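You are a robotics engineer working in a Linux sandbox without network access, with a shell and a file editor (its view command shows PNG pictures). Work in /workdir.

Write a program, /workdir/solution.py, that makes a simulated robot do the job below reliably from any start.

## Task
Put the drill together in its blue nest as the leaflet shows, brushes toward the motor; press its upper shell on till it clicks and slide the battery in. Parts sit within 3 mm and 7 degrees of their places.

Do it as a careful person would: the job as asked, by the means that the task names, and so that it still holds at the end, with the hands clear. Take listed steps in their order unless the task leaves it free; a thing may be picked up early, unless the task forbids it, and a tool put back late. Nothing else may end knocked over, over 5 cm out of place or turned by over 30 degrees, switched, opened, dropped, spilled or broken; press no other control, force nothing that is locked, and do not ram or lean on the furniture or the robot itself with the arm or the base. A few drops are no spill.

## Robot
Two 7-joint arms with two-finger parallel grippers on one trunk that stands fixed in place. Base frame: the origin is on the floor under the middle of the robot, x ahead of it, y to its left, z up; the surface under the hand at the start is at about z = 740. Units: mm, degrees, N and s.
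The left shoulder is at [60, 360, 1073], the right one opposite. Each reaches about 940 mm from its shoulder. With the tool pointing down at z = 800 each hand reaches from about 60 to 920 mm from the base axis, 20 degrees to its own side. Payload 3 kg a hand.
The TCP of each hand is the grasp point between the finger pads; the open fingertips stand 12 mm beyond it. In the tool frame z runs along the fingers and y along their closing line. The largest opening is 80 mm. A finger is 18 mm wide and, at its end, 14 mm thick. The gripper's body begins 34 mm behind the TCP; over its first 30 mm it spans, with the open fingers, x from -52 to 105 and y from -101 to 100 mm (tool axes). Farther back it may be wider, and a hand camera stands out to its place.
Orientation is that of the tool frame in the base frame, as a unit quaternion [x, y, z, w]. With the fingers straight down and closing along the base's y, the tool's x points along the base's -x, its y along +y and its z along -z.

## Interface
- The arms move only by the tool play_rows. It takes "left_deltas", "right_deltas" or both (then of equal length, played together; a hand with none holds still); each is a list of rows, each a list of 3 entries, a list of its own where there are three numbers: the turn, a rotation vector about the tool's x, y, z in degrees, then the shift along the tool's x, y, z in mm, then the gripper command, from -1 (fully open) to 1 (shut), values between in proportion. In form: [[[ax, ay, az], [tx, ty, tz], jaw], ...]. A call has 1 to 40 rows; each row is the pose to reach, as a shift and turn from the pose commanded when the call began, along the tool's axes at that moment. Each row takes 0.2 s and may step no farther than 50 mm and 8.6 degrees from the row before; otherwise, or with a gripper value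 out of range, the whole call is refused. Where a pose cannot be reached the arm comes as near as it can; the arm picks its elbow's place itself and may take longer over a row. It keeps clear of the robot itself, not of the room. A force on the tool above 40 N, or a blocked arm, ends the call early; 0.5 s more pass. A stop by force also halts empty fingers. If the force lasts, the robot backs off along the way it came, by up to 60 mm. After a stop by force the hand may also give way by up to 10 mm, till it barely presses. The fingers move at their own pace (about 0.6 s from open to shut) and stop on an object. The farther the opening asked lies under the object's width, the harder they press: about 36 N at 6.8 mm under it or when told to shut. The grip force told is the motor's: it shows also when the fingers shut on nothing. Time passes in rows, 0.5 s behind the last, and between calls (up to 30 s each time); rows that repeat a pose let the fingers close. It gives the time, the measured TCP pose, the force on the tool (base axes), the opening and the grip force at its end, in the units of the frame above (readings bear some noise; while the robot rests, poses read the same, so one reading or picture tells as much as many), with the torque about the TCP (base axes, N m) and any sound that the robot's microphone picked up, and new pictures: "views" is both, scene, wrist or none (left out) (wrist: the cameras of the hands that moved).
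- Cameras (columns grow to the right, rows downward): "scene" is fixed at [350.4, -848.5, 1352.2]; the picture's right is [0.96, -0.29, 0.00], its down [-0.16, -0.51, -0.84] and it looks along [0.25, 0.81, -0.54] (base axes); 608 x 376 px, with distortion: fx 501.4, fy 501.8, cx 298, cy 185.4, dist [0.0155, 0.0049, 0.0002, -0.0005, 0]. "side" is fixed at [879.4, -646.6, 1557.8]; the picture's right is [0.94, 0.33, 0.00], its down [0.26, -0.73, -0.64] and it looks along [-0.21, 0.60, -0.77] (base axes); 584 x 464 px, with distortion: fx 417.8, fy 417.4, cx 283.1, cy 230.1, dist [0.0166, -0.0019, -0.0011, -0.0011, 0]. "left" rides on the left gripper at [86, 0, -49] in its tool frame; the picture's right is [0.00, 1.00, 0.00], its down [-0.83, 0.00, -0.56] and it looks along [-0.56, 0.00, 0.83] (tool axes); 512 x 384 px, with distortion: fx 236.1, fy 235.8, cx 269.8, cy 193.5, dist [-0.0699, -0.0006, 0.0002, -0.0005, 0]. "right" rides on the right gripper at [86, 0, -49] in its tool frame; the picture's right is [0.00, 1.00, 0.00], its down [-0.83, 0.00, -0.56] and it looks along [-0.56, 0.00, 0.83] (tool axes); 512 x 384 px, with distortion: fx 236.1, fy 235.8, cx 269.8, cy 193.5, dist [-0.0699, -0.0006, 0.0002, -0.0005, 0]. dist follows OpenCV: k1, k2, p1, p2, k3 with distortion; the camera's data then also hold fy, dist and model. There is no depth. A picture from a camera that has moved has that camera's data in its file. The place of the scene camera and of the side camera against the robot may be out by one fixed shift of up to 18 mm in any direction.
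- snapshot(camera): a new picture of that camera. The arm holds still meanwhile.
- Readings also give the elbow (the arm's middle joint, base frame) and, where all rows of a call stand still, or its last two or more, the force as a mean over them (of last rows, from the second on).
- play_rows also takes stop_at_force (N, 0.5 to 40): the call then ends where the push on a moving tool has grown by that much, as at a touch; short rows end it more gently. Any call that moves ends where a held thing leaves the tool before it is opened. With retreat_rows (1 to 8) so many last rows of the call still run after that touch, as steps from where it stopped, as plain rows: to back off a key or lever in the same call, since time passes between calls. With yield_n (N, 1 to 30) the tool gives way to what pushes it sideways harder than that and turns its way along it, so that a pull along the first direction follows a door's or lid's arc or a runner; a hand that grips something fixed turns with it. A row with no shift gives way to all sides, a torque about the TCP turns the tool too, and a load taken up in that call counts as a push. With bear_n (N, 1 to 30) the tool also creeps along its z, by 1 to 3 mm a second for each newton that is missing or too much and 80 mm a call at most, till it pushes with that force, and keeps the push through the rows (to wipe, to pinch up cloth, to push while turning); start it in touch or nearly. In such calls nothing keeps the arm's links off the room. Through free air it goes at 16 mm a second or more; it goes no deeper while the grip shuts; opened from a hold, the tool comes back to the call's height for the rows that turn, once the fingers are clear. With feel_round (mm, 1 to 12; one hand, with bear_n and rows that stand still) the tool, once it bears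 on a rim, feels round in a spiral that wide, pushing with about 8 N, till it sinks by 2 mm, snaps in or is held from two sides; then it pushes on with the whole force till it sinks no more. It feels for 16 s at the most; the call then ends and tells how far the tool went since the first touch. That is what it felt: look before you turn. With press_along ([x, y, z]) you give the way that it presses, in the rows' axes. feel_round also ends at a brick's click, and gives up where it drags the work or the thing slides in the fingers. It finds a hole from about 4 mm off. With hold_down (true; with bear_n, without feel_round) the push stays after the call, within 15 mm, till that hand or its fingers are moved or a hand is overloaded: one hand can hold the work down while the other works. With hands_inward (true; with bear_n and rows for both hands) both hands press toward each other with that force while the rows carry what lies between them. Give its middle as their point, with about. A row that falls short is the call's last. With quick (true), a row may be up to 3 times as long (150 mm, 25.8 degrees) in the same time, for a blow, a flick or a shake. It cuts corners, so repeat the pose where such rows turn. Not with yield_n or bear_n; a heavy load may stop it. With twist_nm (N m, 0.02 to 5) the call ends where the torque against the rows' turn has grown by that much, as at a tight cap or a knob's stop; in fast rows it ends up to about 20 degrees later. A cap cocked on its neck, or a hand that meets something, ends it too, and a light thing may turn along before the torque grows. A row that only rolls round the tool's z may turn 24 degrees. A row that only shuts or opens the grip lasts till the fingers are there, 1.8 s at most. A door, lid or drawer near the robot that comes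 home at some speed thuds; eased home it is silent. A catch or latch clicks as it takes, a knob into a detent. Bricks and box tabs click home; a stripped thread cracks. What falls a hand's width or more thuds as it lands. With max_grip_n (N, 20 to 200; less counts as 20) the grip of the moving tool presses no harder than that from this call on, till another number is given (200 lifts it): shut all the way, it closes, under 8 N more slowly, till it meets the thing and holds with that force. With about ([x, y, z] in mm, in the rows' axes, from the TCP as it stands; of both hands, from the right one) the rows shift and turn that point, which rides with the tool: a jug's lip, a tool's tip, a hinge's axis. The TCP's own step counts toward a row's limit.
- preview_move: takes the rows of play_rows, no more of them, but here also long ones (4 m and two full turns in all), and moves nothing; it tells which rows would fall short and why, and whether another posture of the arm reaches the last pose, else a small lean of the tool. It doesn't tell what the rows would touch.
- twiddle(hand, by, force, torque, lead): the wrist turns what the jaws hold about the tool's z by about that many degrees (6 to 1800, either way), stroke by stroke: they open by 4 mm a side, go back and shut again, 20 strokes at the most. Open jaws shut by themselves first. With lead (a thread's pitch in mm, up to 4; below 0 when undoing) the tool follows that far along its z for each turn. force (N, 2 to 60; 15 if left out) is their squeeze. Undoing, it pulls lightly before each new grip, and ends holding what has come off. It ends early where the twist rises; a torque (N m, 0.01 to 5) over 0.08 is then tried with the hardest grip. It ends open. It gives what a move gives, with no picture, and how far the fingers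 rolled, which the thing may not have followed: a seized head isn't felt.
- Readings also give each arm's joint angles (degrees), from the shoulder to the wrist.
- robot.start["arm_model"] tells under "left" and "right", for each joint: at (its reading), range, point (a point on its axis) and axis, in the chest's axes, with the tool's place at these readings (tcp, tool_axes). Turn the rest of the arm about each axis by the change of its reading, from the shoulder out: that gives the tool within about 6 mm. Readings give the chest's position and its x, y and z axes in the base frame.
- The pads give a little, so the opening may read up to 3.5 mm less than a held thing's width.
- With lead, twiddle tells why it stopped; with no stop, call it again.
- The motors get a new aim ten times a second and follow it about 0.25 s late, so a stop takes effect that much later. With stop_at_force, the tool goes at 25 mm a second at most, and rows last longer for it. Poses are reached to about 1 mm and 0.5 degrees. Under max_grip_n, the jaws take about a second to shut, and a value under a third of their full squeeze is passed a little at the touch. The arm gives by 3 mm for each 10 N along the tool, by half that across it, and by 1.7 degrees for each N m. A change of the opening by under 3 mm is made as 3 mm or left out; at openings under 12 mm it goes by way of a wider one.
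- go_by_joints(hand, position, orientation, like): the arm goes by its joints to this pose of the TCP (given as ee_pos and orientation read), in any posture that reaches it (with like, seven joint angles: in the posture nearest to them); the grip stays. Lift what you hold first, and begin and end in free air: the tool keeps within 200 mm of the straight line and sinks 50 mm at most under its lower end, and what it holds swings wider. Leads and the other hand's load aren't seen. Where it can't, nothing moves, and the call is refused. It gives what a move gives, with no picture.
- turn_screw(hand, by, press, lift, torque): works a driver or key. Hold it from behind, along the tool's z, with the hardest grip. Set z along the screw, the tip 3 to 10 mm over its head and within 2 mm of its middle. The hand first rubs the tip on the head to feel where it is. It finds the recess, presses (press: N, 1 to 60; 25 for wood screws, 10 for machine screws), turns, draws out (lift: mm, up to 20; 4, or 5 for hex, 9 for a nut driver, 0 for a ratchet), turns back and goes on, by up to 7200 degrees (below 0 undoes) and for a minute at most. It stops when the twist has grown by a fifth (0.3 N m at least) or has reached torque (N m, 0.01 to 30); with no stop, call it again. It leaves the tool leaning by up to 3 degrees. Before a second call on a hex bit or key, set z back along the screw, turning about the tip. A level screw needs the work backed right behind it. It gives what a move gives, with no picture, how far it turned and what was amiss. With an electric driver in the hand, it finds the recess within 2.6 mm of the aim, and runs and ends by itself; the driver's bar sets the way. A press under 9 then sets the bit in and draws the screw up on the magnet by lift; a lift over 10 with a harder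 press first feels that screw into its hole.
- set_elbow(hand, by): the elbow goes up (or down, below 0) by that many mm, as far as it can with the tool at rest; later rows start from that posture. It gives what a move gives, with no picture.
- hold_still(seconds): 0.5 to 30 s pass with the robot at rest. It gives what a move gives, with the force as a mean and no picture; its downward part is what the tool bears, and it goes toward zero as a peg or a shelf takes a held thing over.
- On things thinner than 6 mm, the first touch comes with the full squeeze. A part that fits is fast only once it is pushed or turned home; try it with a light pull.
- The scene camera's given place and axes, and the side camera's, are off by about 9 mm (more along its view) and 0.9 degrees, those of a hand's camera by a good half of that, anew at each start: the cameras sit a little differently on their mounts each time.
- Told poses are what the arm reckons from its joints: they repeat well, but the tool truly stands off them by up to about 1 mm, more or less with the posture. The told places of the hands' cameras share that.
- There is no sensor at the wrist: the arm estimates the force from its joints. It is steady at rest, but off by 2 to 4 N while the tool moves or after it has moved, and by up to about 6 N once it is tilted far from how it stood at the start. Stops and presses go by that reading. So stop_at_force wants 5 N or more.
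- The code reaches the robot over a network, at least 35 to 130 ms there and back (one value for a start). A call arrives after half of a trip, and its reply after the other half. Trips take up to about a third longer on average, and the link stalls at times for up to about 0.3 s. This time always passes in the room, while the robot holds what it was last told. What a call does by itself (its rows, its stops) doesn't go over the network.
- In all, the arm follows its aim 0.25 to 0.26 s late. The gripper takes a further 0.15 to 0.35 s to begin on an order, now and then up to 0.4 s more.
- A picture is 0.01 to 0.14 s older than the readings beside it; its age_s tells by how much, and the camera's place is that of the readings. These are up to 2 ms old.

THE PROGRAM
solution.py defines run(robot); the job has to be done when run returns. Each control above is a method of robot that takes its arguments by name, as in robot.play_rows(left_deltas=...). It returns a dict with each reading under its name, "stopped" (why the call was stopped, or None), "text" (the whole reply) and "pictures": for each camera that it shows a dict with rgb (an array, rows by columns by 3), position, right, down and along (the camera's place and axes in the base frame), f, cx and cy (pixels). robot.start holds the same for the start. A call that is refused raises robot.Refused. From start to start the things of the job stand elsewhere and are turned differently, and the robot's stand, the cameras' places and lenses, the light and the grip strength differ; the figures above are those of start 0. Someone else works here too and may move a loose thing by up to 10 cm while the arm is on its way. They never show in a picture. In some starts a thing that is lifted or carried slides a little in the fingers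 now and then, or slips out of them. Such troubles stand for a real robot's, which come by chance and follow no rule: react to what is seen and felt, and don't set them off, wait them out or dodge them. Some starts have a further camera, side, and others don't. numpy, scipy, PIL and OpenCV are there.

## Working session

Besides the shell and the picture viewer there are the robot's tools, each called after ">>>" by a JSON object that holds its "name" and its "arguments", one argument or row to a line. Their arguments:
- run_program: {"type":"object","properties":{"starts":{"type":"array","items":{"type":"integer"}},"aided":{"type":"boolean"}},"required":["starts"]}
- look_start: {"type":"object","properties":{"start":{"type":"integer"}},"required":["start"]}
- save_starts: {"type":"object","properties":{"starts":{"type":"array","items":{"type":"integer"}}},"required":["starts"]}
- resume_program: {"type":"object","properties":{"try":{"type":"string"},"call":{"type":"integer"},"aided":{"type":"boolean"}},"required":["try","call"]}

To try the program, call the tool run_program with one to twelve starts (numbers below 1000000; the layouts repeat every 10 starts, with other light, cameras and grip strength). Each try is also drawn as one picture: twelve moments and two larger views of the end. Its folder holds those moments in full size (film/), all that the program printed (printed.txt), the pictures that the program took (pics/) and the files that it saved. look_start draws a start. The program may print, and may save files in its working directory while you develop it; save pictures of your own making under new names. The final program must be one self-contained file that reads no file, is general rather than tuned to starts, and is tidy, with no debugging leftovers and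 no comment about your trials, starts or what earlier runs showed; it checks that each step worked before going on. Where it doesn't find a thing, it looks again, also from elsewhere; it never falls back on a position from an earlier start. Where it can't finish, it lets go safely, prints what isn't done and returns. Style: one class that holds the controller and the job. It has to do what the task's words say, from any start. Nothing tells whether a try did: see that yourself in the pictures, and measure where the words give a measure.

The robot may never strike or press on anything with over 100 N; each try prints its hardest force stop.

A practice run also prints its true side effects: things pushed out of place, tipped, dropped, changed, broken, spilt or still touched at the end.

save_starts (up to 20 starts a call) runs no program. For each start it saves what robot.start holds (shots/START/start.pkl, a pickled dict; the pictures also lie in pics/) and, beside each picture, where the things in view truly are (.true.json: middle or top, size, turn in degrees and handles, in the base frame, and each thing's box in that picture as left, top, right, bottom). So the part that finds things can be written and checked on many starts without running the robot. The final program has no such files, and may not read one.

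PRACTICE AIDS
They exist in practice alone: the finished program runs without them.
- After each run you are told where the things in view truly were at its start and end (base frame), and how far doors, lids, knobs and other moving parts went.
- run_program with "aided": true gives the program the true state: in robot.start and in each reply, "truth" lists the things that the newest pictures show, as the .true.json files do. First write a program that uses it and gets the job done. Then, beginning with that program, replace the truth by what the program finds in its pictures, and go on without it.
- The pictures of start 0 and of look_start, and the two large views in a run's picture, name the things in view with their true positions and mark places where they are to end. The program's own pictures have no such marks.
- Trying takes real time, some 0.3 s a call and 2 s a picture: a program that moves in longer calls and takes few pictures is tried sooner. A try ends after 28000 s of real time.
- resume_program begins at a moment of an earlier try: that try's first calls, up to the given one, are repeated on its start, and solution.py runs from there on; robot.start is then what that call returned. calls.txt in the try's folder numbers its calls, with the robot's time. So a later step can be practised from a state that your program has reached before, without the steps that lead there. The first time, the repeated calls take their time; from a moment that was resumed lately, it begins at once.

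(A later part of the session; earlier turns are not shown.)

```bash
cd /workdir; cat /tmp/b.txt | tail -3; for r in 20 21 22 23 24; do echo == $r; grep -E "JUDGE|TILT|righted|EXAMINED|Setback" runs/026_start$r/trace.txt | cut -c1-600; done
```

```text
7 | brush:l5(0>0_) r15(-12>78b) r1 11s | brush:l17(44>-46b) r1 1s | dust :r18(44>-46b) r1 1s | rever:l14(-12>78b) r3 1s | work ^:r13(-12>78b_) r13(-12>78b) r0 5s | speed:r19(-12>78b) l2 2s | belt ^:[gear]l0(0>0) l18(-12>78b_) r13(44>-46b) r0 321s | termi:r17(-12>78b) r0 1s | contr:l17(-12>78b) r0 1s | capac:r17(35>-55b) r0 1s | trigg:r12(-12>78b) r6 1s | batte:r12(-24>66) r0 0s
8 | brush:r14(-12>78b) r4 1s | brush:r14(-12>78b) r4 1s | dust :r19(-12>78b) r4 0s | rever:r18(-24>66b) l4 1s | work :l17(-12>78b) l1 1s | speed:r15(-12>78b) r3 1s | belt :r14(-12>78b) l1 1s | termi:r17(-12>78b) l1 0s | contr:r16(-12>78b) l1 0s | capac:r14(0>0u_) r15(-12>78b) l1 30s | trigg:r11(-12>78b) r6 1s | batte:r12(-24>66) r0 0s
9 | brush:r15(-12>78b) r1 1s | brush^:NONE 7s | dust :l18(-12>78b) r1 0s | rever:l15(-12>78b) r3 0s | work :r13(-12>78b) r0 2s | speed:l18(-12>78b) r3 1s | belt :l18(-12>78b) r0 1s | termi:NONE 170s | contr:r16(-12>78b) r0 1s | capac:r5(0>-7_) r16(-12>78b) r0 21s | trigg:r10(-12>78b) r6 1s | batte^:l11(-24>68_) l12(-24>66) r0 3s
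== 20
Setback: the brush holder stands otherwise than it seemed.
Setback: the brush holder slipped out of the fingers.
#74 EXAMINED brush holder [457 59 753] up [0.00 -0.00 1.00] yaw 147 score 0.79 truth [([457.0, 59.0, 752.0], 148.0, 0)] cpu 79
#160 TILT yellow reversing lever 1 t 360.9
Setback: the work light stands otherwise than it seemed.
#203 TILT yellow reversing lever 2 t 439.8
#217 TILT belt clip 1 t 471.2
#229 TILT belt clip 2 t 485.9
Setback: the gear unit slipped out of the fingers.
#264 EXAMINED gear unit [814 214 761] up [-0.00 0.01 1.00] yaw -166 score 0.48 truth [([815.0, 214.0, 761.0], -166.0, 0)] cpu 117
#281 TILT yellow reversing lever 3 t 599.3
Setback: the trigger switch slipped out of the fingers.
#355 EXAMINED trigger switch [572 82 757] up [-0.00 0.00 -1.00] yaw 47 score 0.62 truth [([572.0, 81.0, 756.0], 47.0, 0)] cpu 140
#373 EXAMINED trigger switch [394 -129 813] up [-1.00 -0.00 -0.00] yaw 65 score 0.39 truth [([395.0, -129.0, 813.0], 122.0, 90)] cpu 157
Setback: the trigger switch is not where it was.
#386 EXAMINED trigger switch [394 -129 813] up [-1.00 -0.00 -0.00] yaw 81 score 0.41 truth [([395.0, -129.0, 813.0], 122.0, 90)] cpu 171
#409 EXAMINED trigger switch [393 -128 804] up [-0.00 -0.00 1.00] yaw -133 score 0.39 truth [([394.0, -128.0, 804.0], -133.0, 180)] cpu 182
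#432 TILT belt clip 3 t 1007.1
JUDGE gear un [0.1 -0.0 0.0] y0 t0 | motor [0.9 0.1 0.0] y0 t0 | brush h [0.0 -0.3 -0.1] y0 t0 | brush h [0.1 -0.5 -0.1] y0 t0 | dust fi [1.2 0.1 0.0] y0 t0 | speed s [-0.1 0.2 0.1] y0 t0 | work li [1.0 0.8 0.1] y0 t0 | reversi [0.1 -0.5 -0.9] y0 t3 | belt cl [0.6 -0.7 0.1] y0 t3 | trigger [-0.3 -0.4 0.0] y0 t180 | capacit [-0.2 0.7 -0.5] y-3 t0 | control [0.2 -0.3 0.0] y0 t0 | termina [-0.0 0.2 -0.4] y0 t0
#456 TILT yellow reversing lever 4 t 1069.6
JUDGE gear un [0.1 -0.9 0.0] y1 t0 | motor [1.0 0.0 0.0] y-0 t0 | brush h [0.1 -0.4 -0.1] y-0 t0 | brush h [0.1 -0.6 -0.1] y-0 t0 | dust fi [0.2 0.0 0.0] y-0 t0 | speed s [0.0 0.2 0.1] y-0 t0 | work li [0.0 -0.2 0.1] y-0 t0 | reversi [0.1 -0.4 -0.9] y-0 t4 | belt cl [0.5 -0.8 0.1] y-0 t3 | trigger [-0.3 -0.4 0.0] y-0 t180 | capacit [-0.2 -0.3 -0.5] y-3 t0 | control [0.1 -0.3 0.0] y-0 t0 | termina [-0.1 0.2 -0.4] y-0 t0 | upper s [0.0 -0.0 -0.0] y-0 t0
Setback: the battery slipped out of the fingers.
#480 EXAMINED battery [387 -123 764] up [0.00 0.00 1.00] yaw -163 score 0.76 truth [([388.0, -123.0, 764.0], -163.0, 0)] cpu 205
JUDGE gear un [-0.0 -1.1 0.0] y1 t0 | motor [0.8 0.1 0.0] y0 t0 | brush h [-0.1 -0.3 -0.1] y0 t0 | brush h [-0.0 -0.5 -0.1] y0 t0 | dust fi [0.1 0.2 0.0] y0 t0 | speed s [-0.2 0.1 0.1] y0 t0 | work li [-0.1 -0.3 0.1] y0 t0 | reversi [0.0 -0.5 -0.9] y0 t4 | belt cl [0.7 -0.6 0.1] y0 t3 | trigger [-0.4 -0.4 0.0] y0 t180 | capacit [-0.2 -0.3 -0.5] y-3 t0 | control [0.2 -0.2 0.0] y0 t0 | termina [0.0 0.3 -0.4] y0 t0 | battery [0.6 1.1 -0.1] y0 t0 | upper s [-0.0 -0.0 -0.0] y0 t0
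#515 note righted [2.62 23.80 29.61 -0.51 -179.81 -0.75]
#516 TILT yellow reversing lever 6 t 1248.6
#520 TILT belt clip 5 t 1259.3
#520 note righted [2.10 20.61 28.59 -179.77 -0.15 -0.03]
#521 TILT belt clip 2 t 1261.1
JUDGE gear un [0.2 -0.9 0.0] y1 t0 | motor [1.0 -1.0 0.0] y-0 t0 | brush h [0.2 -0.4 -0.1] y-0 t0 | brush h [1.1 -0.6 -0.1] y-0 t0 | dust fi [1.3 -0.0 0.0] y-0 t0 | speed s [1.1 0.3 0.1] y-0 t0 | work li [1.0 0.9 0.1] y-0 t0 | reversi [0.1 -0.4 -0.9] y-0 t6 | belt cl [0.5 -0.8 0.1] y-0 t2 | trigger [-0.3 -0.4 0.0] y-0 t180 | capacit [-0.2 -0.3 -0.5] y-3 t0 | control [0.1 -0.3 0.0] y-0 t0 | termina [-0.1 0.2 -0.4] y-0 t0 | battery [0.3 1.0 -0.1] y-0 t0 | upper s [0.0 -0.0 -0.0] y-0 t0
== 21
#123 TILT yellow reversing lever 4 t 267.1
#124 TILT yellow reversing lever 3 t 268.7
#179 TILT belt clip 1 t 365.6
#181 TILT belt clip 0 t 372.0
#185 TILT yellow reversing lever 4 t 379.1
#187 TILT belt clip 5 t 381.8
#218 TILT belt clip 6 t 442.6
#219 TILT belt clip 5 t 443.4
#220 TILT belt clip 1 t 445.3
#322 TILT yellow reversing lever 5 t 632.7
JUDGE gear un [-0.7 0.0 0.0] y-0 t0 | motor [-0.9 0.3 0.0] y-0 t0 | brush h [-0.6 1.0 -0.1] y-0 t0 | brush h [-0.9 0.2 -0.1] y-0 t0 | dust fi [0.4 -0.1 0.0] y-0 t0 | speed s [-0.2 0.7 0.1] y-0 t0 | work li [-0.5 1.1 0.1] y-0 t0 | reversi [-1.2 0.3 -0.9] y-0 t5 | belt cl [0.3 0.9 0.1] y-0 t1 | trigger [-1.4 -0.4 0.0] y-0 t0 | capacit [-1.0 0.9 -0.5] y5 t0 | control [-0.4 -0.0 0.0] y-0 t0 | termina [0.5 0.5 -0.4] y1 t0
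#372 TILT belt clip 2 t 731.6
JUDGE gear un [-0.7 -1.0 0.0] y-0 t0 | motor [-0.9 -0.7 0.0] y-0 t0 | brush h [-0.5 -0.0 -0.1] y-0 t0 | brush h [-0.9 -0.8 -0.1] y-0 t0 | dust fi [0.4 -0.1 0.0] y-0 t0 | speed s [-0.2 -0.3 0.1] y-0 t0 | work li [-0.5 0.1 0.1] y-0 t0 | reversi [-1.2 -0.7 -0.9] y-0 t5 | belt cl [0.3 -0.1 0.1] y-0 t2 | trigger [-1.4 -1.4 0.0] y-0 t0 | capacit [-1.0 -0.1 -0.5] y5 t0 | control [-0.4 -0.0 0.0] y-0 t0 | termina [0.5 0.5 -0.4] y-0 t0 | upper s [0.0 -0.0 -0.0] y-0 t0
JUDGE gear un [0.3 -0.9 0.0] y-0 t0 | motor [0.2 -0.7 0.0] y-0 t0 | brush h [0.5 -0.0 -0.1] y-0 t0 | brush h [0.1 -0.8 -0.1] y-0 t0 | dust fi [1.4 -0.2 0.0] y-0 t0 | speed s [0.9 -0.3 0.1] y-0 t0 | work li [-0.4 0.2 0.1] y-0 t0 | reversi [-0.2 -0.6 -0.9] y-0 t5 | belt cl [1.3 -0.1 0.1] y-0 t2 | trigger [-0.4 -0.3 0.0] y-0 t0 | capacit [0.0 -0.1 -0.5] y5 t0 | control [0.6 -0.0 0.0] y-0 t0 | termina [1.5 0.5 -0.4] y-0 t0 | battery [0.5 0.4 -0.1] y-0 t0 | upper s [0.0 -0.0 -0.0] y-0 t0
#411 TILT yellow reversing lever 3 t 823.3
#411 note righted [3.59 23.57 28.14 0.32 -179.91 -0.55]
#417 note righted [3.17 20.31 28.81 -179.88 0.06 0.16]
#418 TILT belt clip 4 t 838.3
JUDGE gear un [-0.7 -0.9 0.0] y-0 t0 | motor [-0.8 -0.7 0.0] y-0 t0 | brush h [-0.5 -0.1 -0.1] y-0 t0 | brush h [-0.8 -0.9 -0.1] y-0 t0 | dust fi [0.4 -0.2 0.0] y-0 t0 | speed s [-0.1 -0.3 0.1] y-0 t0 | work li [-1.4 0.2 0.1] y-0 t0 | reversi [-1.2 -0.7 -0.9] y-0 t3 | belt cl [0.2 -0.1 0.1] y-0 t4 | trigger [-1.4 -0.4 0.0] y-0 t0 | capacit [-1.0 -0.1 -0.5] y5 t0 | control [-0.5 -0.0 0.0] y-0 t0 | termina [0.5 0.5 -0.4] y-0 t0 | battery [-0.5 0.4 -0.1] y-0 t0 | upper s [0.0 -0.0 -0.0] y-0 t0
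== 22
#138 TILT yellow reversing lever 1 t 327.3
#140 TILT yellow reversing lever 0 t 335.3
#148 TILT yellow reversing lever 6 t 347.5
Setback: the work light stands otherwise than it seemed.
Setback: the work light stands otherwise than it seemed.
#226 TILT belt clip 1 t 495.9
#250 TILT yellow reversing lever 7 t 545.5
#250 TILT belt clip 2 t 545.5
#251 TILT belt clip 4 t 547.5
#252 TILT yellow reversing lever 6 t 549.2
#284 TILT yellow reversing lever 7 t 613.6
JUDGE gear un [0.2 0.2 0.0] y-0 t0 | motor [0.1 0.0 0.0] y1 t0 | brush h [0.2 0.4 -0.1] y-0 t0 | brush h [0.2 -0.4 -0.1] y-0 t0 | dust fi [0.3 0.9 0.0] y-0 t0 | speed s [0.2 0.3 0.1] y-0 t0 | work li [0.1 0.9 0.1] y-0 t0 | reversi [-0.9 0.6 -0.9] y-0 t7 | belt cl [0.4 0.1 0.1] y-0 t4 | trigger [-1.3 -0.4 0.0] y-0 t0 | capacit [-0.3 0.7 -0.5] y7 t0 | control [0.1 0.7 0.0] y-0 t0 | termina [-1.2 0.2 -0.4] y-0 t0
JUDGE gear un [1.1 0.0 0.0] y0 t0 | motor [0.9 -1.0 0.0] y1 t0 | brush h [1.1 -0.6 -0.0] y0 t0 | brush h [1.1 -0.4 -0.0] y0 t0 | dust fi [1.2 0.1 0.0] y0 t0 | speed s [1.0 -0.8 0.1] y0 t0 | work li [1.0 -0.2 0.1] y0 t0 | reversi [0.1 -0.4 -0.9] y0 t7 | belt cl [0.5 -0.8 0.1] y0 t4 | trigger [-0.3 -1.4 0.0] y0 t0 | capacit [0.8 -0.3 -0.4] y7 t0 | control [1.1 -0.3 0.0] y0 t0 | termina [-0.1 0.2 -0.4] y0 t0 | upper s [0.0 0.0 -0.0] y0 t0
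#394 TILT belt clip 5 t 845.5
JUDGE gear un [0.9 -0.1 0.0] y0 t0 | motor [0.8 -0.9 0.0] y1 t0 | brush h [1.0 -0.5 -0.1] y0 t0 | brush h [-0.1 -0.3 -0.1] y0 t0 | dust fi [1.0 0.2 0.0] y0 t0 | speed s [0.8 -0.9 0.1] y0 t0 | work li [-0.1 -0.3 0.1] y0 t0 | reversi [0.0 -0.5 -0.9] y0 t7 | belt cl [0.7 0.4 0.1] y0 t5 | trigger [-0.4 -0.4 0.0] y0 t0 | capacit [0.8 -0.3 -0.5] y7 t0 | control [1.2 -0.2 0.0] y0 t0 | termina [0.0 0.3 -0.4] y0 t0 | battery [-0.4 1.1 -0.1] y0 t0 | upper s [0.0 -0.0 -0.0] y0 t0
#405 TILT yellow reversing lever 0 t 865.6
#405 note righted [5.58 23.69 29.43 0.06 -179.75 0.33]
#406 TILT yellow reversing lever 5 t 867.8
#410 TILT yellow reversing lever 6 t 878.6
#410 note righted [2.77 20.59 28.54 -179.98 -0.27 0.36]
#411 TILT belt clip 4 t 880.4
JUDGE gear un [0.1 0.0 0.0] y0 t0 | motor [-0.1 -1.0 0.0] y0 t0 | brush h [0.1 -0.5 -0.1] y0 t0 | brush h [0.1 -1.3 -0.1] y0 t0 | dust fi [1.2 0.1 0.0] y0 t0 | speed s [-0.0 -0.8 0.1] y0 t0 | work li [-0.0 -0.2 0.1] y0 t0 | reversi [-0.9 -0.4 -0.9] y-1 t6 | belt cl [-0.5 0.2 0.1] y-1 t4 | trigger [-1.3 -1.4 0.0] y0 t0 | capacit [-0.2 -0.3 -0.5] y7 t0 | control [0.1 -0.3 0.0] y-1 t0 | termina [-1.1 0.2 -0.4] y0 t0 | battery [-0.6 1.0 -0.1] y0 t0 | upper s [-1.0 -0.0 -0.0] y-1 t0
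== 23
Setback: the brush holder stands otherwise than it seemed.
#109 TILT yellow reversing lever 1 t 249.2
#119 TILT yellow reversing lever 5 t 268.1
#137 TILT yellow reversing lever 6 t 297.1
#168 TILT belt clip 1 t 359.2
#176 TILT belt clip 0 t 370.4
#205 TILT belt clip 1 t 444.8
#206 TILT belt clip 0 t 445.6
#207 TILT belt clip 2 t 447.5
JUDGE gear un [0.1 1.0 0.0] y0 t0 | motor [0.9 1.1 0.0] y-1 t0 | brush h [0.1 1.5 -0.1] y0 t0 | brush h [0.0 0.7 -0.1] y0 t0 | dust fi [0.2 1.1 0.0] y0 t0 | speed s [0.9 0.2 0.1] y0 t0 | work li [1.0 0.8 0.1] y0 t0 | reversi [0.1 0.5 -0.9] y0 t6 | belt cl [0.6 1.3 0.1] y0 t2 | trigger [0.6 0.6 0.0] y0 t0 | capacit [0.8 0.7 -0.5] y2 t0 | control [0.2 0.7 0.0] y0 t0 | termina [-0.0 0.2 -0.4] y0 t0
#335 TILT yellow reversing lever 7 t 699.1
JUDGE gear un [-0.0 -0.1 0.0] y0 t0 | motor [0.8 0.1 0.0] y-1 t0 | brush h [0.0 0.5 -0.1] y0 t0 | brush h [-0.0 -0.3 -0.1] y0 t0 | dust fi [0.1 0.2 0.0] y0 t0 | speed s [0.8 0.1 0.1] y0 t0 | work li [0.9 0.7 0.1] y0 t0 | reversi [0.0 0.5 -0.9] y0 t7 | belt cl [0.6 0.3 0.1] y0 t2 | trigger [0.6 -0.4 0.0] y0 t0 | capacit [0.8 -0.3 -0.5] y2 t0 | termina [0.0 -0.7 -0.4] y0 t0 | upper s [0.0 -0.0 -0.0] y0 t0
#359 TILT belt clip 3 t 749.6
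JUDGE gear un [-0.1 -0.1 0.0] y0 t0 | motor [0.8 0.1 0.0] y-1 t0 | brush h [-0.0 0.5 -0.1] y0 t0 | brush h [-0.1 -0.3 -0.1] y0 t0 | dust fi [0.0 0.2 0.0] y0 t0 | speed s [0.8 0.1 0.1] y0 t0 | work li [0.9 0.7 0.1] y0 t0 | reversi [0.0 0.5 -0.9] y0 t7 | belt cl [0.7 0.4 0.1] y0 t3 | trigger [0.6 -0.4 0.0] y0 t0 | capacit [0.8 -0.3 -0.5] y2 t0 | termina [0.0 -0.7 -0.4] y0 t0 | battery [-0.4 1.1 -0.1] y0 t0 | upper s [-0.0 -0.0 -0.0] y0 t0
#371 TILT yellow reversing lever 3 t 773.8
#371 note righted [2.75 24.46 28.30 -0.06 179.67 -0.22]
#372 TILT yellow reversing lever 6 t 776.0
#372 TILT belt clip 4 t 776.0
#378 TILT belt clip 7 t 789.1
#378 note righted [3.56 19.03 29.03 179.76 0.09 0.15]
#379 TILT belt clip 4 t 791.2
JUDGE gear un [0.4 -0.8 0.0] y1 t0 | motor [1.3 0.3 0.0] y-0 t0 | brush h [0.6 -0.1 -0.1] y-0 t0 | brush h [0.3 0.1 -0.1] y1 t0 | dust fi [0.5 -0.3 0.0] y-0 t0 | speed s [1.0 -0.2 0.1] y-0 t0 | work li [0.6 0.3 0.1] y-0 t0 | reversi [-0.2 0.4 -0.9] y-0 t6 | belt cl [1.1 -0.2 0.1] y-0 t4 | trigger [0.6 -0.3 0.0] y-0 t0 | capacit [1.0 -0.1 -0.5] y2 t0 | termina [0.4 -0.5 -0.4] y1 t0 | battery [1.3 0.4 -0.1] y1 t0 | upper s [0.0 -0.0 -0.0] y-0 t0
== 24
#103 TILT yellow reversing lever 1 t 239.7
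#116 TILT yellow reversing lever 5 t 257.6
#136 TILT yellow reversing lever 6 t 289.3
#210 TILT belt clip 1 t 431.4
#211 TILT yellow reversing lever 8 t 433.4
#211 TILT belt clip 3 t 433.4
#212 TILT yellow reversing lever 7 t 435.1
#212 TILT belt clip 2 t 435.1
JUDGE gear un [-0.9 1.0 0.0] y0 t0 | motor [0.9 -1.0 0.0] y0 t0 | brush h [0.1 -0.3 -0.1] y0 t0 | brush h [0.1 -0.5 -0.1] y0 t0 | dust fi [1.2 0.1 0.0] y0 t0 | speed s [-0.0 -0.8 0.1] y0 t0 | work li [-0.0 0.8 0.1] y0 t0 | reversi [-0.9 -0.4 -0.9] y0 t7 | belt cl [-0.5 -0.8 0.1] y0 t2 | trigger [-1.3 -0.4 0.0] y0 t0 | capacit [-0.2 -1.3 -0.5] y-1 t0 | control [-0.9 -0.3 0.0] y0 t0 | termina [-1.1 0.2 -0.4] y-1 t0
#351 TILT yellow reversing lever 6 t 717.2
#351 TILT belt clip 4 t 717.2
#352 TILT yellow reversing lever 7 t 721.3
JUDGE gear un [-2.1 0.8 0.0] y-1 t0 | motor [-0.3 0.1 0.0] y0 t0 | brush h [-0.2 0.8 -0.1] y0 t0 | brush h [-1.1 0.6 -0.1] y0 t0 | dust fi [-0.0 1.3 0.0] y0 t0 | speed s [-0.3 0.1 0.1] y0 t0 | work li [-0.1 0.6 0.1] y0 t0 | reversi [-1.0 0.5 -0.9] y0 t7 | belt cl [0.7 0.4 0.1] y0 t4 | trigger [-1.4 -0.4 0.0] y0 t0 | capacit [-0.2 -0.2 -0.5] y-1 t0 | control [0.2 -0.2 0.0] y0 t0 | termina [0.1 0.3 -0.4] y0 t0 | upper s [0.0 -0.0 -0.0] y0 t0
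JUDGE gear un [-1.1 -0.2 0.0] y0 t0 | motor [0.8 0.1 0.0] y0 t0 | brush h [0.9 -0.3 -0.1] y0 t0 | brush h [-0.0 0.5 -0.1] y0 t0 | dust fi [1.0 0.2 0.0] y0 t0 | speed s [0.8 0.1 0.1] y0 t0 | work li [-0.1 0.7 0.1] y-1 t0 | reversi [-1.0 0.5 -0.9] y0 t7 | belt cl [0.7 0.4 0.1] y0 t4 | trigger [-0.4 -0.4 0.0] y0 t0 | capacit [-0.2 -0.3 -0.5] y-1 t0 | control [0.2 -0.2 0.0] y0 t0 | termina [0.0 0.3 -0.4] y0 t0 | battery [0.6 -0.9 -0.1] y-1 t0 | upper s [0.0 -0.0 -0.0] y-1 t0
#385 note righted [6.40 23.06 29.86 -0.65 -179.29 0.27]
#386 TILT yellow reversing lever 4 t 795.9
#393 TILT belt clip 7 t 809.6
#393 note righted [2.05 19.98 29.19 -179.98 -0.35 0.36]
#394 TILT belt clip 1 t 811.8
JUDGE gear un [-1.6 0.2 0.0] y1 t0 | motor [0.2 0.3 0.0] y1 t0 | brush h [0.2 0.1 -0.0] y-0 t0 | brush h [-0.5 0.9 -0.0] y1 t0 | dust fi [0.5 0.8 0.0] y-0 t0 | speed s [-0.0 -0.2 0.1] y1 t0 | work li [-0.4 1.2 0.1] y-0 t0 | reversi [-1.2 0.4 -0.9] y-0 t4 | belt cl [0.2 -0.2 0.1] y-0 t1 | trigger [-1.4 -0.4 0.0] y-0 t0 | capacit [-0.0 -0.1 -0.4] y-0 t0 | control [0.5 -0.0 0.0] y-0 t0 | termina [0.5 -0.5 -0.4] y-0 t0 | battery [0.4 -0.6 -0.0] y1 t0 | upper s [0.0 -0.0 -0.0] y-0 t0
```

```bash
cd /workdir; grep -E "PLAN|TILT|EXAMINED|Setback|HEARD" runs/026_start28/trace.txt | cut -c1-260
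```

```text
#46 PLAN brush holder right cost 1 at [768 -213 766 7 0 -0] w 12 25   cpu 69 t 130
#106 EXAMINED brush holder [721 -365 760] up [-0.95 -0.29 -0.11] yaw 117 score 0.11 truth [([605.0, 201.0, 752.0], -16.0, 0)] cpu 109
#110 EXAMINED brush holder [686 -127 777] up [-0.88 -0.11 -0.46] yaw 14 score 0.13 truth [([605.0, 201.0, 752.0], -16.0, 0)] cpu 136
Setback: the brush holder is not to be found.
#142 EXAMINED brush holder [719 -365 761] up [-0.95 -0.29 -0.06] yaw 125 score 0.11 truth [([605.0, 201.0, 752.0], -16.0, 0)] cpu 171
#146 EXAMINED brush holder [686 -126 773] up [0.09 -0.98 0.15] yaw -93 score 0.06 truth [([605.0, 201.0, 752.0], -16.0, 0)] cpu 200
Setback: the brush holder is not to be found.
#178 EXAMINED brush holder [715 -360 766] up [-0.00 0.33 0.94] yaw 46 score 0.11 truth [([605.0, 201.0, 752.0], -16.0, 0)] cpu 239
#184 EXAMINED brush holder [605 201 753] up [0.00 -0.00 1.00] yaw -11 score 0.37 truth [([605.0, 201.0, 752.0], -16.0, 0)] cpu 276
#187 PLAN brush holder right cost 33 at [605 200 769 -11 -0 -0] w 11 24   cpu 277 t 638
Setback: the brush holder is not where it was.
#194 EXAMINED brush holder [605 201 753] up [-0.00 -0.00 -1.00] yaw 164 score 0.41 truth [([605.0, 201.0, 752.0], -16.0, 0)] cpu 287
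#195 PLAN terminal block left cost 2 at [601 201 770 -14 -0 -0] w 9 22  to [440 -0 770 -14 0 0] cpu 293 t 666
Setback: the terminal block is not where it was.
Setback: there is no way to take the brush holder.
#200 EXAMINED brush holder [605 201 752] up [0.00 0.00 1.00] yaw -15 score 0.76 truth [([605.0, 201.0, 752.0], -16.0, 0)] cpu 308
#203 PLAN brush holder right cost 39 at [605 200 769 -15 -0 0] w 11 24   cpu 309 t 722
Setback: the brush holder stands otherwise than it seemed.
#207 PLAN brush holder right cost 8 at [606 200 766 169 0 0] w 12 25   cpu 310 t 731
Setback: the brush holder stands otherwise than it seemed.
#209 PLAN brush holder right cost 44 at [599 202 768 -14 -0 0] w 11 24   cpu 310 t 738
Setback: the brush holder stands otherwise than it seemed.
#213 PLAN brush holder right cost 14 at [606 200 766 165 0 0] w 12 25   cpu 311 t 748
Setback: the brush holder stands otherwise than it seemed.
#215 PLAN brush holder right cost 50 at [600 202 768 -16 0 0] w 11 24   cpu 311 t 755
Setback: the brush holder is not where it was.
#222 EXAMINED brush holder [605 201 752] up [-0.00 -0.00 1.00] yaw -15 score 0.77 truth [([605.0, 201.0, 752.0], -16.0, 0)] cpu 320
#225 PLAN brush holder right cost 57 at [605 200 769 -15 0 -0] w 11 24   cpu 320 t 798
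#252 PLAN dust filter right cost 2 at [659 120 768 164 0 -0] w 30 43   cpu 323 t 844
Setback: the dust filter is not where it was.
#260 EXAMINED dust filter [659 120 754] up [0.00 0.00 1.00] yaw 164 score 0.58 truth [([659.0, 121.0, 753.0], 164.0, 0)] cpu 335
#263 PLAN dust filter right cost 2 at [659 120 768 -16 0 -0] w 30 43   cpu 335 t 891
#282 PLAN reversing lever right cost 8 at [416 257 763 96 -0 -0] w 9 22   cpu 338 t 926
#288 TILT yellow reversing lever 1 t 940.3
#301 TILT yellow reversing lever 0 t 959.3
#305 TILT yellow reversing lever 1 t 963.6
#354 TILT yellow reversing lever 0 t 1018.5
#364 TILT yellow reversing lever 1 t 1029.1
#366 TILT yellow reversing lever 0 t 1032.4
#368 TILT yellow reversing lever 1 t 1039.5
#371 TILT yellow reversing lever 0 t 1045.2
Setback: the reversing lever does not go in.
#373 PLAN reversing lever right cost 14 at [416 257 763 96 -0 -0] w 9 22   cpu 345 t 1047
#379 TILT yellow reversing lever 1 t 1057.2
#382 TILT yellow reversing lever 0 t 1065.7
#386 TILT yellow reversing lever 1 t 1070.0
#390 TILT yellow reversing lever 0 t 1073.4
#391 TILT yellow reversing lever 1 t 1075.8
#392 TILT yellow reversing lever 0 t 1076.8
#424 TILT yellow reversing lever 1 t 1111.7
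#425 TILT yellow reversing lever 0 t 1112.5
#432 TILT yellow reversing lever 1 t 1120.9
#439 TILT yellow reversing lever 0 t 1129.0
#445 TILT yellow reversing lever 1 t 1136.4
#446 TILT yellow reversing lever 0 t 1137.4
#447 TILT yellow reversing lever 1 t 1138.4
#448 TILT yellow reversing lever 0 t 1139.6
#449 TILT yellow reversing lever 1 t 1140.5
#457 TILT yellow reversing lever 0 t 1149.5
#461 TILT yellow reversing lever 1 t 1156.2
#463 TILT yellow reversing lever 0 t 1160.3
Setback: the reversing lever does not go in.
#470 PLAN reversing lever right cost 14 at [416 257 763 6 -0 0] w 16 29   cpu 352 t 1175
#475 TILT yellow reversing lever 1 t 1186.3
#489 TILT yellow reversing lever 0 t 1210.8
Setback: the reversing lever does not sit in its place.
#499 EXAMINED reversing lever [652 -59 762] up [0.13 0.01 0.99] yaw 10 score 0.33 truth [([652.0, -60.0, 757.0], 9.0, 0)] cpu 370
#500 PLAN reversing lever right cost 2 at [650 -60 775 10 -7 1] w 16 29  to [460 0 763 10 0 0] cpu 370 t 1243
Setback: the fingers met something on the way to the reversing lever.
#506 PLAN reversing lever left cost 2 at [657 -60 775 10 -7 1] w 16 29  to [460 0 763 10 0 0] cpu 371 t 1272
#516 TILT yellow reversing lever 2 t 1293.4
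#517 TILT yellow reversing lever 3 t 1294.8
#521 TILT yellow reversing lever 90 t 1301.3
Setback: the left arm stopped short: None.
#525 PLAN reversing lever right cost 2 at [657 -60 773 190 7 -1] w 16 29  to [460 0 763 190 0 0] cpu 372 t 1309
Setback: the reversing lever is not where it was.
#530 EXAMINED reversing lever [632 -63 753] up [0.00 1.00 -0.00] yaw -98 score 0.35 truth [([629.0, -64.0, 754.0], -96.0, 90)] cpu 382
#531 PLAN reversing lever right cost 20 at [630 -63 767 -8 -12 -0] w 9 22 battery to [459 -213 801 37 78 0] cpu 384 t 1334
Setback: the fingers met something on the way to the reversing lever.
#540 PLAN reversing lever left cost 17 at [635 -65 767 -6 -12 0] w 9 22 battery to [432 -219 801 -186 78 0] cpu 387 t 1378
Setback: the fingers met something on the way to the reversing lever.
#549 PLAN reversing lever right cost 19 at [624 -64 769 -4 -24 0] w 9 22 battery to [458 -222 802 -4 66 0] cpu 390 t 1405
Setback: the fingers met something on the way to the reversing lever.
#559 PLAN reversing lever left cost 18 at [632 -65 769 -6 -24 0] w 9 22 battery to [434 -230 803 -141 66 0] cpu 393 t 1436
Setback: the fingers met something on the way to the reversing lever.
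#566 PLAN reversing lever left cost 20 at [624 -64 768 -4 -12 0] w 9 22 battery to [454 -212 803 41 78 0] cpu 395 t 1457
Setback: the fingers met something on the way to the reversing lever.
#575 PLAN reversing lever right cost 25 at [626 -64 769 -5 -12 0] w 9 22 battery to [454 -212 801 40 78 0] cpu 398 t 1485
Setback: the fingers met something on the way to the reversing lever.
#585 PLAN reversing lever left cost 22 at [634 -65 769 -6 -12 0] w 9 22 battery to [432 -219 801 -186 78 0] cpu 400 t 1516
Setback: the fingers met something on the way to the reversing lever.
#594 PLAN reversing lever right cost 26 at [624 -63 770 -5 -24 0] w 9 22 battery to [458 -222 803 -5 66 0] cpu 403 t 1543
Setback: the reversing lever is not where it was.
```

```bash
cd /workdir; grep -vE "^#[0-9]+   \. " runs/026_start28/trace.txt | head -60 | cut -c1-220; grep -h calib runs/026_*/trace.txt
```

```text
#2 note parked left [0.80 10.60 2.30 73.90 -0.20 95.60 2.90] None
#21 calib right shift (-0.4-0.8j) [-1.4 0.0 -4.5 -0.6 1.0 0.0] nest [708.7 -77.8 740.0] -89.39 cpu 8
#24 note parked right [6.40 10.60 -4.20 74.00 0.80 95.70 2.50] None
#43 calib left shift (1.8-7.9j) [-3.6 7.6 4.0 0.0 0.1 -0.5] nest [698.4 -83.9 740.0] -89.99 cpu 11
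#43 found upper shell ('[592 -323 750]', 12, 0.43)
#43 found battery ('[441 -207 764]', 25, 0.21)
#43 found gear unit ('[817 233 761]', -37, 0.33)
#43 found motor ('[759 78 758]', 7, 0.32)
#43 found trigger switch ('[391 82 756]', 33, 0.63)
#43 found control board ('[707 -179 756]', -9, 0.2)
#43 found capacitor ('[788 -24 755]', -12, 0.39)
#43 found speed slide ('[482 86 751]', -174, 0.46)
#43 found terminal block ('[601 201 755]', -14, 0.17)
#43 found dust filter ('[659 120 754]', -16, 0.53)
#43 found reversing lever ('[416 257 750]', 6, 0.31)
#43 found brush holder ('[769 -213 752]', -83, 0.23)
#43 found brush holder ('[723 -361 752]', -141, 0.07)
#43 found belt clip ('[470 206 751]', -30, 0.28)
#43 found work light ('[788 135 751]', -145, 0.35)
#45 note parked left [8.70 10.30 -6.90 74.40 1.30 95.20 2.10] None
#46 PLAN brush holder right cost 1 at [768 -213 766 7 0 -0] w 12 25   cpu 69 t 130
#47   recognise brush holder [0.71, 0.49, 0.53, 0.45] newest 0.71
#48   recognise brush holder [0.48, 0.3, 0.32, 0.36] newest 0.27
#49   recognise brush holder [0.41, 0.29, 0.27, 0.31] newest 0.33
#49   fit before grip support 0.23 spread [0.08 0.10 0.34 0.10 0.10 0.83] delta [1.35 0.34 0.87 -0.16 0.09 -1.86]
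#53   fit in hand SLID support 0.63 spread [0.09 0.00 0.10 0.29 0.25 0.45] delta [-0.02 -1.16 6.07 -0.05 0.03 -0.07]
#53   fit shell support 0.18 spread [0.07 0.11 0.18 0.14 0.13 0.09] delta [0.04 1.42 -0.42 0.15 -0.13 -0.39]
#55   fit in hand support 0.78 spread [0.08 0.00 0.10 0.29 0.24 0.44] delta [-0.08 -0.66 0.53 -0.10 0.14 -0.08]
#55   fit shell support 0.16 spread [0.05 0.06 0.08 0.09 0.07 0.04] delta [0.03 0.67 -0.97 0.00 0.00 -0.45]
#60 note over [0.17 0.35 15.95 0.23 0.23 0.02]
#61 note down brush holder [-0.23 0.24 6.25 0.23 0.23 0.02]
#63   fit in hand support 0.73 spread [0.09 0.00 0.11 0.29 0.24 0.44] delta [-0.04 -0.24 0.29 -0.09 0.08 -0.11]
#63   fit shell support 0.15 spread [0.09 0.08 0.13 0.12 0.09 0.05] delta [-0.16 0.50 0.98 0.00 0.00 -0.07]
#65 note over [-0.05 0.06 16.58 0.00 -0.23 0.09]
#66 note down brush holder [0.33 1.43 0.38 0.12 -0.23 0.09]
#70   fit seated brush holder support 0.35 spread [0.36 0.81 0.26 1.98 0.92 0.81] delta [1.19 -2.19 2.26 -1.62 0.54 -0.99]
#74   fit shell support 0.16 spread [0.06 0.04 0.07 0.05 0.07 0.04] delta [0.34 -0.42 -0.70 0.00 0.00 -0.16]
#74   fit seated brush holder support 0.23 spread [0.25 0.35 0.22 0.97 0.73 1.05] delta [0.50 0.87 -0.30 4.31 1.47 -2.90]
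#89 note parked right [0.50 10.50 2.70 74.10 -0.30 95.60 3.20] None
#100 found brush holder ('[724 -360 746]', -142, 0.16)
#103 note parked left [3.90 10.50 -1.10 74.00 0.20 95.60 2.70] None
#106 found brush holder ('[726 -361 752]', 40, -0.0)
#106 found brush holder ('[721 -365 760]', -63, 0.11)
#106 EXAMINED brush holder [721 -365 760] up [-0.95 -0.29 -0.11] yaw 117 score 0.11 truth [([605.0, 201.0, 752.0], -16.0, 0)] cpu 109
#106 found brush holder ('[685 -128 770]', 3, 0.14)
#110 found brush holder None
#110 found brush holder ('[686 -127 777]', 14, 0.13)
#110 EXAMINED brush holder [686 -127 777] up [-0.88 -0.11 -0.46] yaw 14 score 0.13 truth [([605.0, 201.0, 752.0], -16.0, 0)] cpu 136
Setback: the brush holder is not to be found.
#125 note parked right [4.30 10.20 -1.70 74.50 0.40 95.10 2.80] None
#136 found brush holder ('[724 -360 746]', -141, 0.16)
#139 note parked left [0.80 10.40 2.40 74.20 -0.50 95.40 2.90] None
#142 found brush holder ('[723 -359 753]', -147, -0.0)
#142 found brush holder ('[719 -365 761]', -55, 0.11)
#142 EXAMINED brush holder [719 -365 761] up [-0.95 -0.29 -0.06] yaw 125 score 0.11 truth [([605.0, 201.0, 752.0], -16.0, 0)] cpu 171
#142 found brush holder ('[685 -130 771]', -87, 0.15)
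#146 found brush holder ('[688 -137 755]', 76, -0.08)
#146 found brush holder ('[686 -126 773]', 87, 0.06)
#146 EXAMINED brush holder [686 -126 773] up [0.09 -0.98 0.15] yaw -93 score 0.06 truth [([605.0, 201.0, 752.0], -16.0, 0)] cpu 200
Setback: the brush holder is not to be found.
#21 calib right shift (-3.5+0.2j) [-0.6 -0.7 -2.4 -0.1 -0.6 0.1] nest [698.4 -83.4 740.0] -89.95 cpu 8
#43 calib left shift (-5.7-2.7j) [-3.5 -0.6 -2.2 -0.9 -0.0 -0.1] nest [698.7 -84.2 740.0] -89.96 cpu 11
#22 calib right shift (-3.6+3.9j) [-2.8 -4.7 -1.0 -0.2 -0.2 0.0] nest [749.2 -132.6 740.0] -89.87 cpu 8
#44 calib left shift (-1.6-3.1j) [-2.2 5.1 -0.9 0.5 -0.1 0.0] nest [748.8 -132.6 740.0] -89.89 cpu 11
#21 calib right shift (-6.4-2.5j) [-5.3 2.6 1.2 0.1 -0.3 -0.2] nest [698.6 -83.1 740.0] -89.90 cpu 8
#43 calib left shift (-3.6-1.4j) [-0.2 -1.9 -8.3 -0.5 0.4 0.1] nest [698.9 -83.8 740.0] -89.98 cpu 11
#21 calib right shift (-4.3+1.2j) [-4.2 -0.9 0.6 0.1 0.0 0.1] nest [699.0 -83.3 740.0] -89.97 cpu 8
#43 calib left shift (-3.4-8.4j) [-1.6 7.7 0.7 0.0 -0.5 -0.3] nest [699.3 -83.0 740.0] -89.87 cpu 11
#21 calib right shift (-1.5+0.9j) [-4.8 0.8 6.9 -0.2 -0.3 -0.0] nest [698.9 -134.1 740.0] -90.01 cpu 8
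#43 calib left shift (-2.9-0.7j) [-1.8 1.6 0.4 0.3 -0.4 -0.4] nest [699.1 -133.9 740.0] -89.97 cpu 11
#21 calib right shift (-0.4-0.8j) [-1.4 0.0 -4.5 -0.6 1.0 0.0] nest [708.7 -77.8 740.0] -89.39 cpu 8
#43 calib left shift (1.8-7.9j) [-3.6 7.6 4.0 0.0 0.1 -0.5] nest [698.4 -83.9 740.0] -89.99 cpu 11
```

View /workdir/runs/026_start28/film.png

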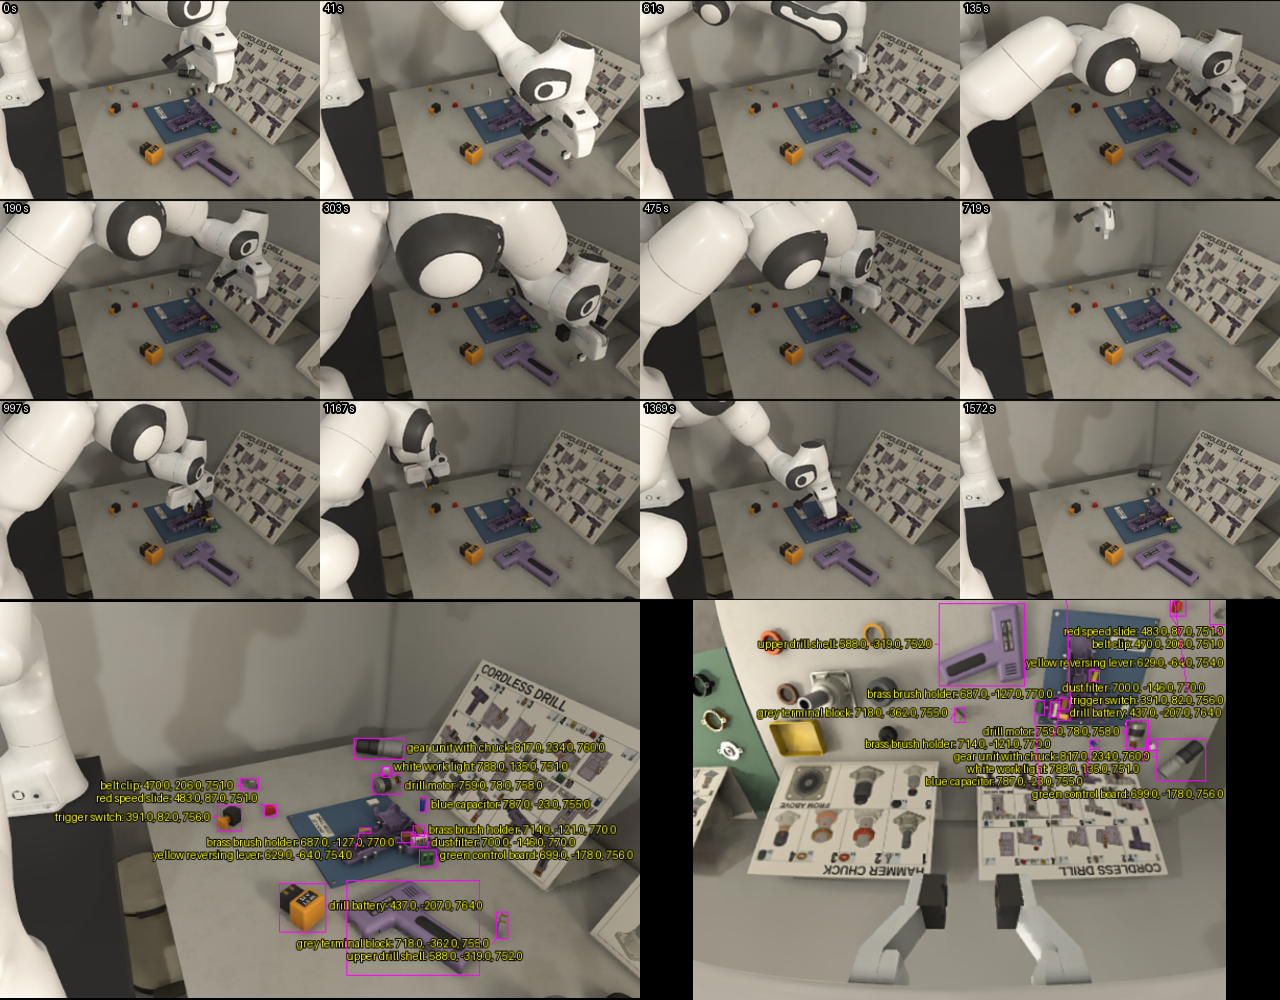

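```bash
cd /workdir; export OMP_NUM_THREADS=1 OPENBLAS_NUM_THREADS=1; cat dev/replay.py dev/log.py; grep -h "fit shell" runs/026_start2[0-4]/trace.txt | awk '{print $5}' | sort -n | awk '{a[NR]=$1} END {print a[1],a[int(NR*.05)],a[int(NR/2)],a[NR]}'; sed -n 1,24p runs/026_start28/trace.txt | cut -c1-150
```

```text
# replay a logged run with the code that made it; dumps the in-hand views
import sys,pickle,glob,os,copy; sys.path.insert(0,'/workdir/dev')
import log
RUN=sys.argv[1]
exec(open(f'/workdir/runs/{RUN}/solution.py').read()); trace=lambda *a:None
L=log.load(RUN)
def rep(e):
    r=dict(e[3]); r['pictures']={h:log.pic(r,h) for h in r['pictures']}; return r
class Fake:
    class Refused(Exception): pass
    def __init__(s): s.start=rep(L[0]); s.n=0
    def __getattr__(s,name):
        def call(**a):
            s.n+=1
            while L[s.n][1]=='snapshot': s.n+=1
            assert L[s.n][1]==name,(s.n,name,L[s.n][1]); return rep(L[s.n])
        return call
robot=Fake(); job=DrillJob(robot); out=[]
fs=sorted(glob.glob(f'/workdir/runs/{RUN}/state_*.pkl')); robot.n,st=pickle.load(open(fs[0],'rb')); st.pop('robot'); job.__dict__.update(st)
old=DrillJob.inspect_hold
def hook(self,hand,view):
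    p=hand.load; p.pose=view.tool@p.hold
    v=Record(**vars(view)); v.near=list(v.near); v.image=v.image.astype(np.float16)
    out.append(Record(n=robot.n,name=p.kind.name,shape=p.shape,hold=p.hold.copy(),view=v,scene=[thing(o.shape,o.pose.copy()) for o in self.around(p)]))
    return old(self,hand,view)
DrillJob.inspect_hold=hook
try: job.run()
except Exception as e: print('ended',repr(e)[:80])
for p in job.parts: p.shape.templates.clear()
pickle.dump(out,open(f'/tmp/holds_{RUN}.pkl','wb')); print(RUN,len(out),robot.n)
import pickle,cv2,numpy as np
def load(run):
    out=[]
    with open(f'/workdir/runs/{run}/log.pkl','rb') as f:
        while True:
            try: out.append(pickle.load(f))
            except EOFError: return out
def pic(reply,h): 
    p=dict(reply['pictures'][h]); p['rgb']=cv2.imdecode(p['rgb'],1); return p
0.00 0.39 0.66 0.88
#1   . r [565.2 -261.7 1037.2] miss [0.0 -0.2 0.0 0.0 -0.0 0.0] F [0.0 0.0 -0.1] gap 80.0 0.0  
#2 note parked left [0.80 10.60 2.30 73.90 -0.20 95.60 2.90] None
#3   . r [620.3 -69.3 854.8] miss [0.1 -0.3 0.2 0.0 0.0 0.2] F [-0.1 0.8 -0.2] gap 80.0 0.1  
#4   . r [620.3 -69.4 855.0] miss [0.1 -0.2 0.0 0.0 0.0 0.2] F [-0.1 0.8 -0.1] gap 80.0 0.0  
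#5   . r [620.1 -69.7 855.0] miss [-0.0 0.2 0.0 0.2 -0.1 -0.0] F [-0.2 0.0 0.4] gap 80.0 0.1  
#6   . r [620.1 -69.7 855.1] miss [-0.0 0.2 -0.1 0.2 -0.1 -0.0] F [-0.1 0.0 0.4] gap 80.0 0.0  
#7   . r [620.2 -69.3 855.1] miss [-0.1 0.3 -0.1 -0.0 0.0 -0.1] F [-0.3 -1.8 1.4] gap 80.0 0.0  
#8   . r [620.2 -69.4 855.2] miss [-0.1 0.2 -0.2 -0.0 0.0 -0.1] F [-0.5 -1.7 1.3] gap 80.0 0.1  
#9   . r [620.4 -69.9 854.9] miss [-0.3 -0.1 0.1 -0.1 0.0 -0.1] F [-0.8 -0.1 0.2] gap 80.0 0.2  
#10   . r [620.4 -69.9 855.0] miss [-0.3 -0.1 0.0 -0.1 0.0 -0.1] F [-0.8 -0.2 0.0] gap 80.0 0.0  
#11   . r [619.4 -166.1 889.8] miss [0.2 -0.0 0.2 0.1 -0.3 -0.1] F [-0.5 0.4 -1.1] gap 80.0 0.1  
#12   . r [619.4 -166.0 889.8] miss [0.2 0.1 0.2 0.1 -0.3 -0.1] F [-0.6 0.4 -1.1] gap 80.0 0.2  
#13   . r [793.6 -166.7 889.8] miss [1.0 -0.6 0.2 0.1 -0.2 -0.1] F [-0.3 -0.1 0.8] gap 80.0 0.0  
#14   . r [793.6 -166.6 889.8] miss [1.0 -0.5 0.2 0.1 -0.3 -0.1] F [-0.3 -0.1 0.7] gap 80.0 0.1  
#15   . r [794.0 -376.2 890.5] miss [0.6 -0.1 -0.5 0.1 -0.3 -0.1] F [0.0 -1.3 -0.6] gap 80.0 0.0  
#16   . r [794.1 -376.3 890.4] miss [0.5 -0.2 -0.4 0.1 -0.3 -0.1] F [0.0 -1.3 -0.7] gap 80.0 0.0  
#17   . r [619.2 -376.0 890.0] miss [0.4 0.1 0.0 -0.1 -0.1 0.0] F [-0.3 0.1 0.1] gap 80.0 0.1  
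#18   . r [619.2 -375.8 890.1] miss [0.4 0.3 -0.1 -0.1 -0.1 0.0] F [-0.4 0.1 0.2] gap 80.0 0.1  
#19   . r [457.7 -376.8 890.2] miss [0.5 -0.2 -0.2 -0.1 -0.2 0.0] F [0.3 -0.1 0.3] gap 80.0 0.1  
#20   . r [457.8 -376.8 890.1] miss [0.4 -0.2 -0.1 -0.1 -0.1 0.0] F [0.3 -0.1 0.4] gap 80.0 0.0  
#21   . r [444.0 -165.7 890.3] miss [0.6 0.4 -0.3 -0.1 -0.1 -0.1] F [-0.7 -0.3 -0.3] gap 80.0 0.1  
#21 calib right shift (-0.4-0.8j) [-1.4 0.0 -4.5 -0.6 1.0 0.0] nest [708.7 -77.8 740.0] -89.39 cpu 8
#22   . l [659.7 330.2 1280.1] miss [0.7 0.4 -0.4 -0.0 -0.0 -0.0] F [-1.1 -0.9 -0.1] gap 80.0 0.1  
#23   . r [559.6 -200.0 1019.7] miss [0.4 0.0 0.3 -0.1 -0.1 0.0] F [-0.6 -0.2 -0.4] gap 80.0 0.1  
```

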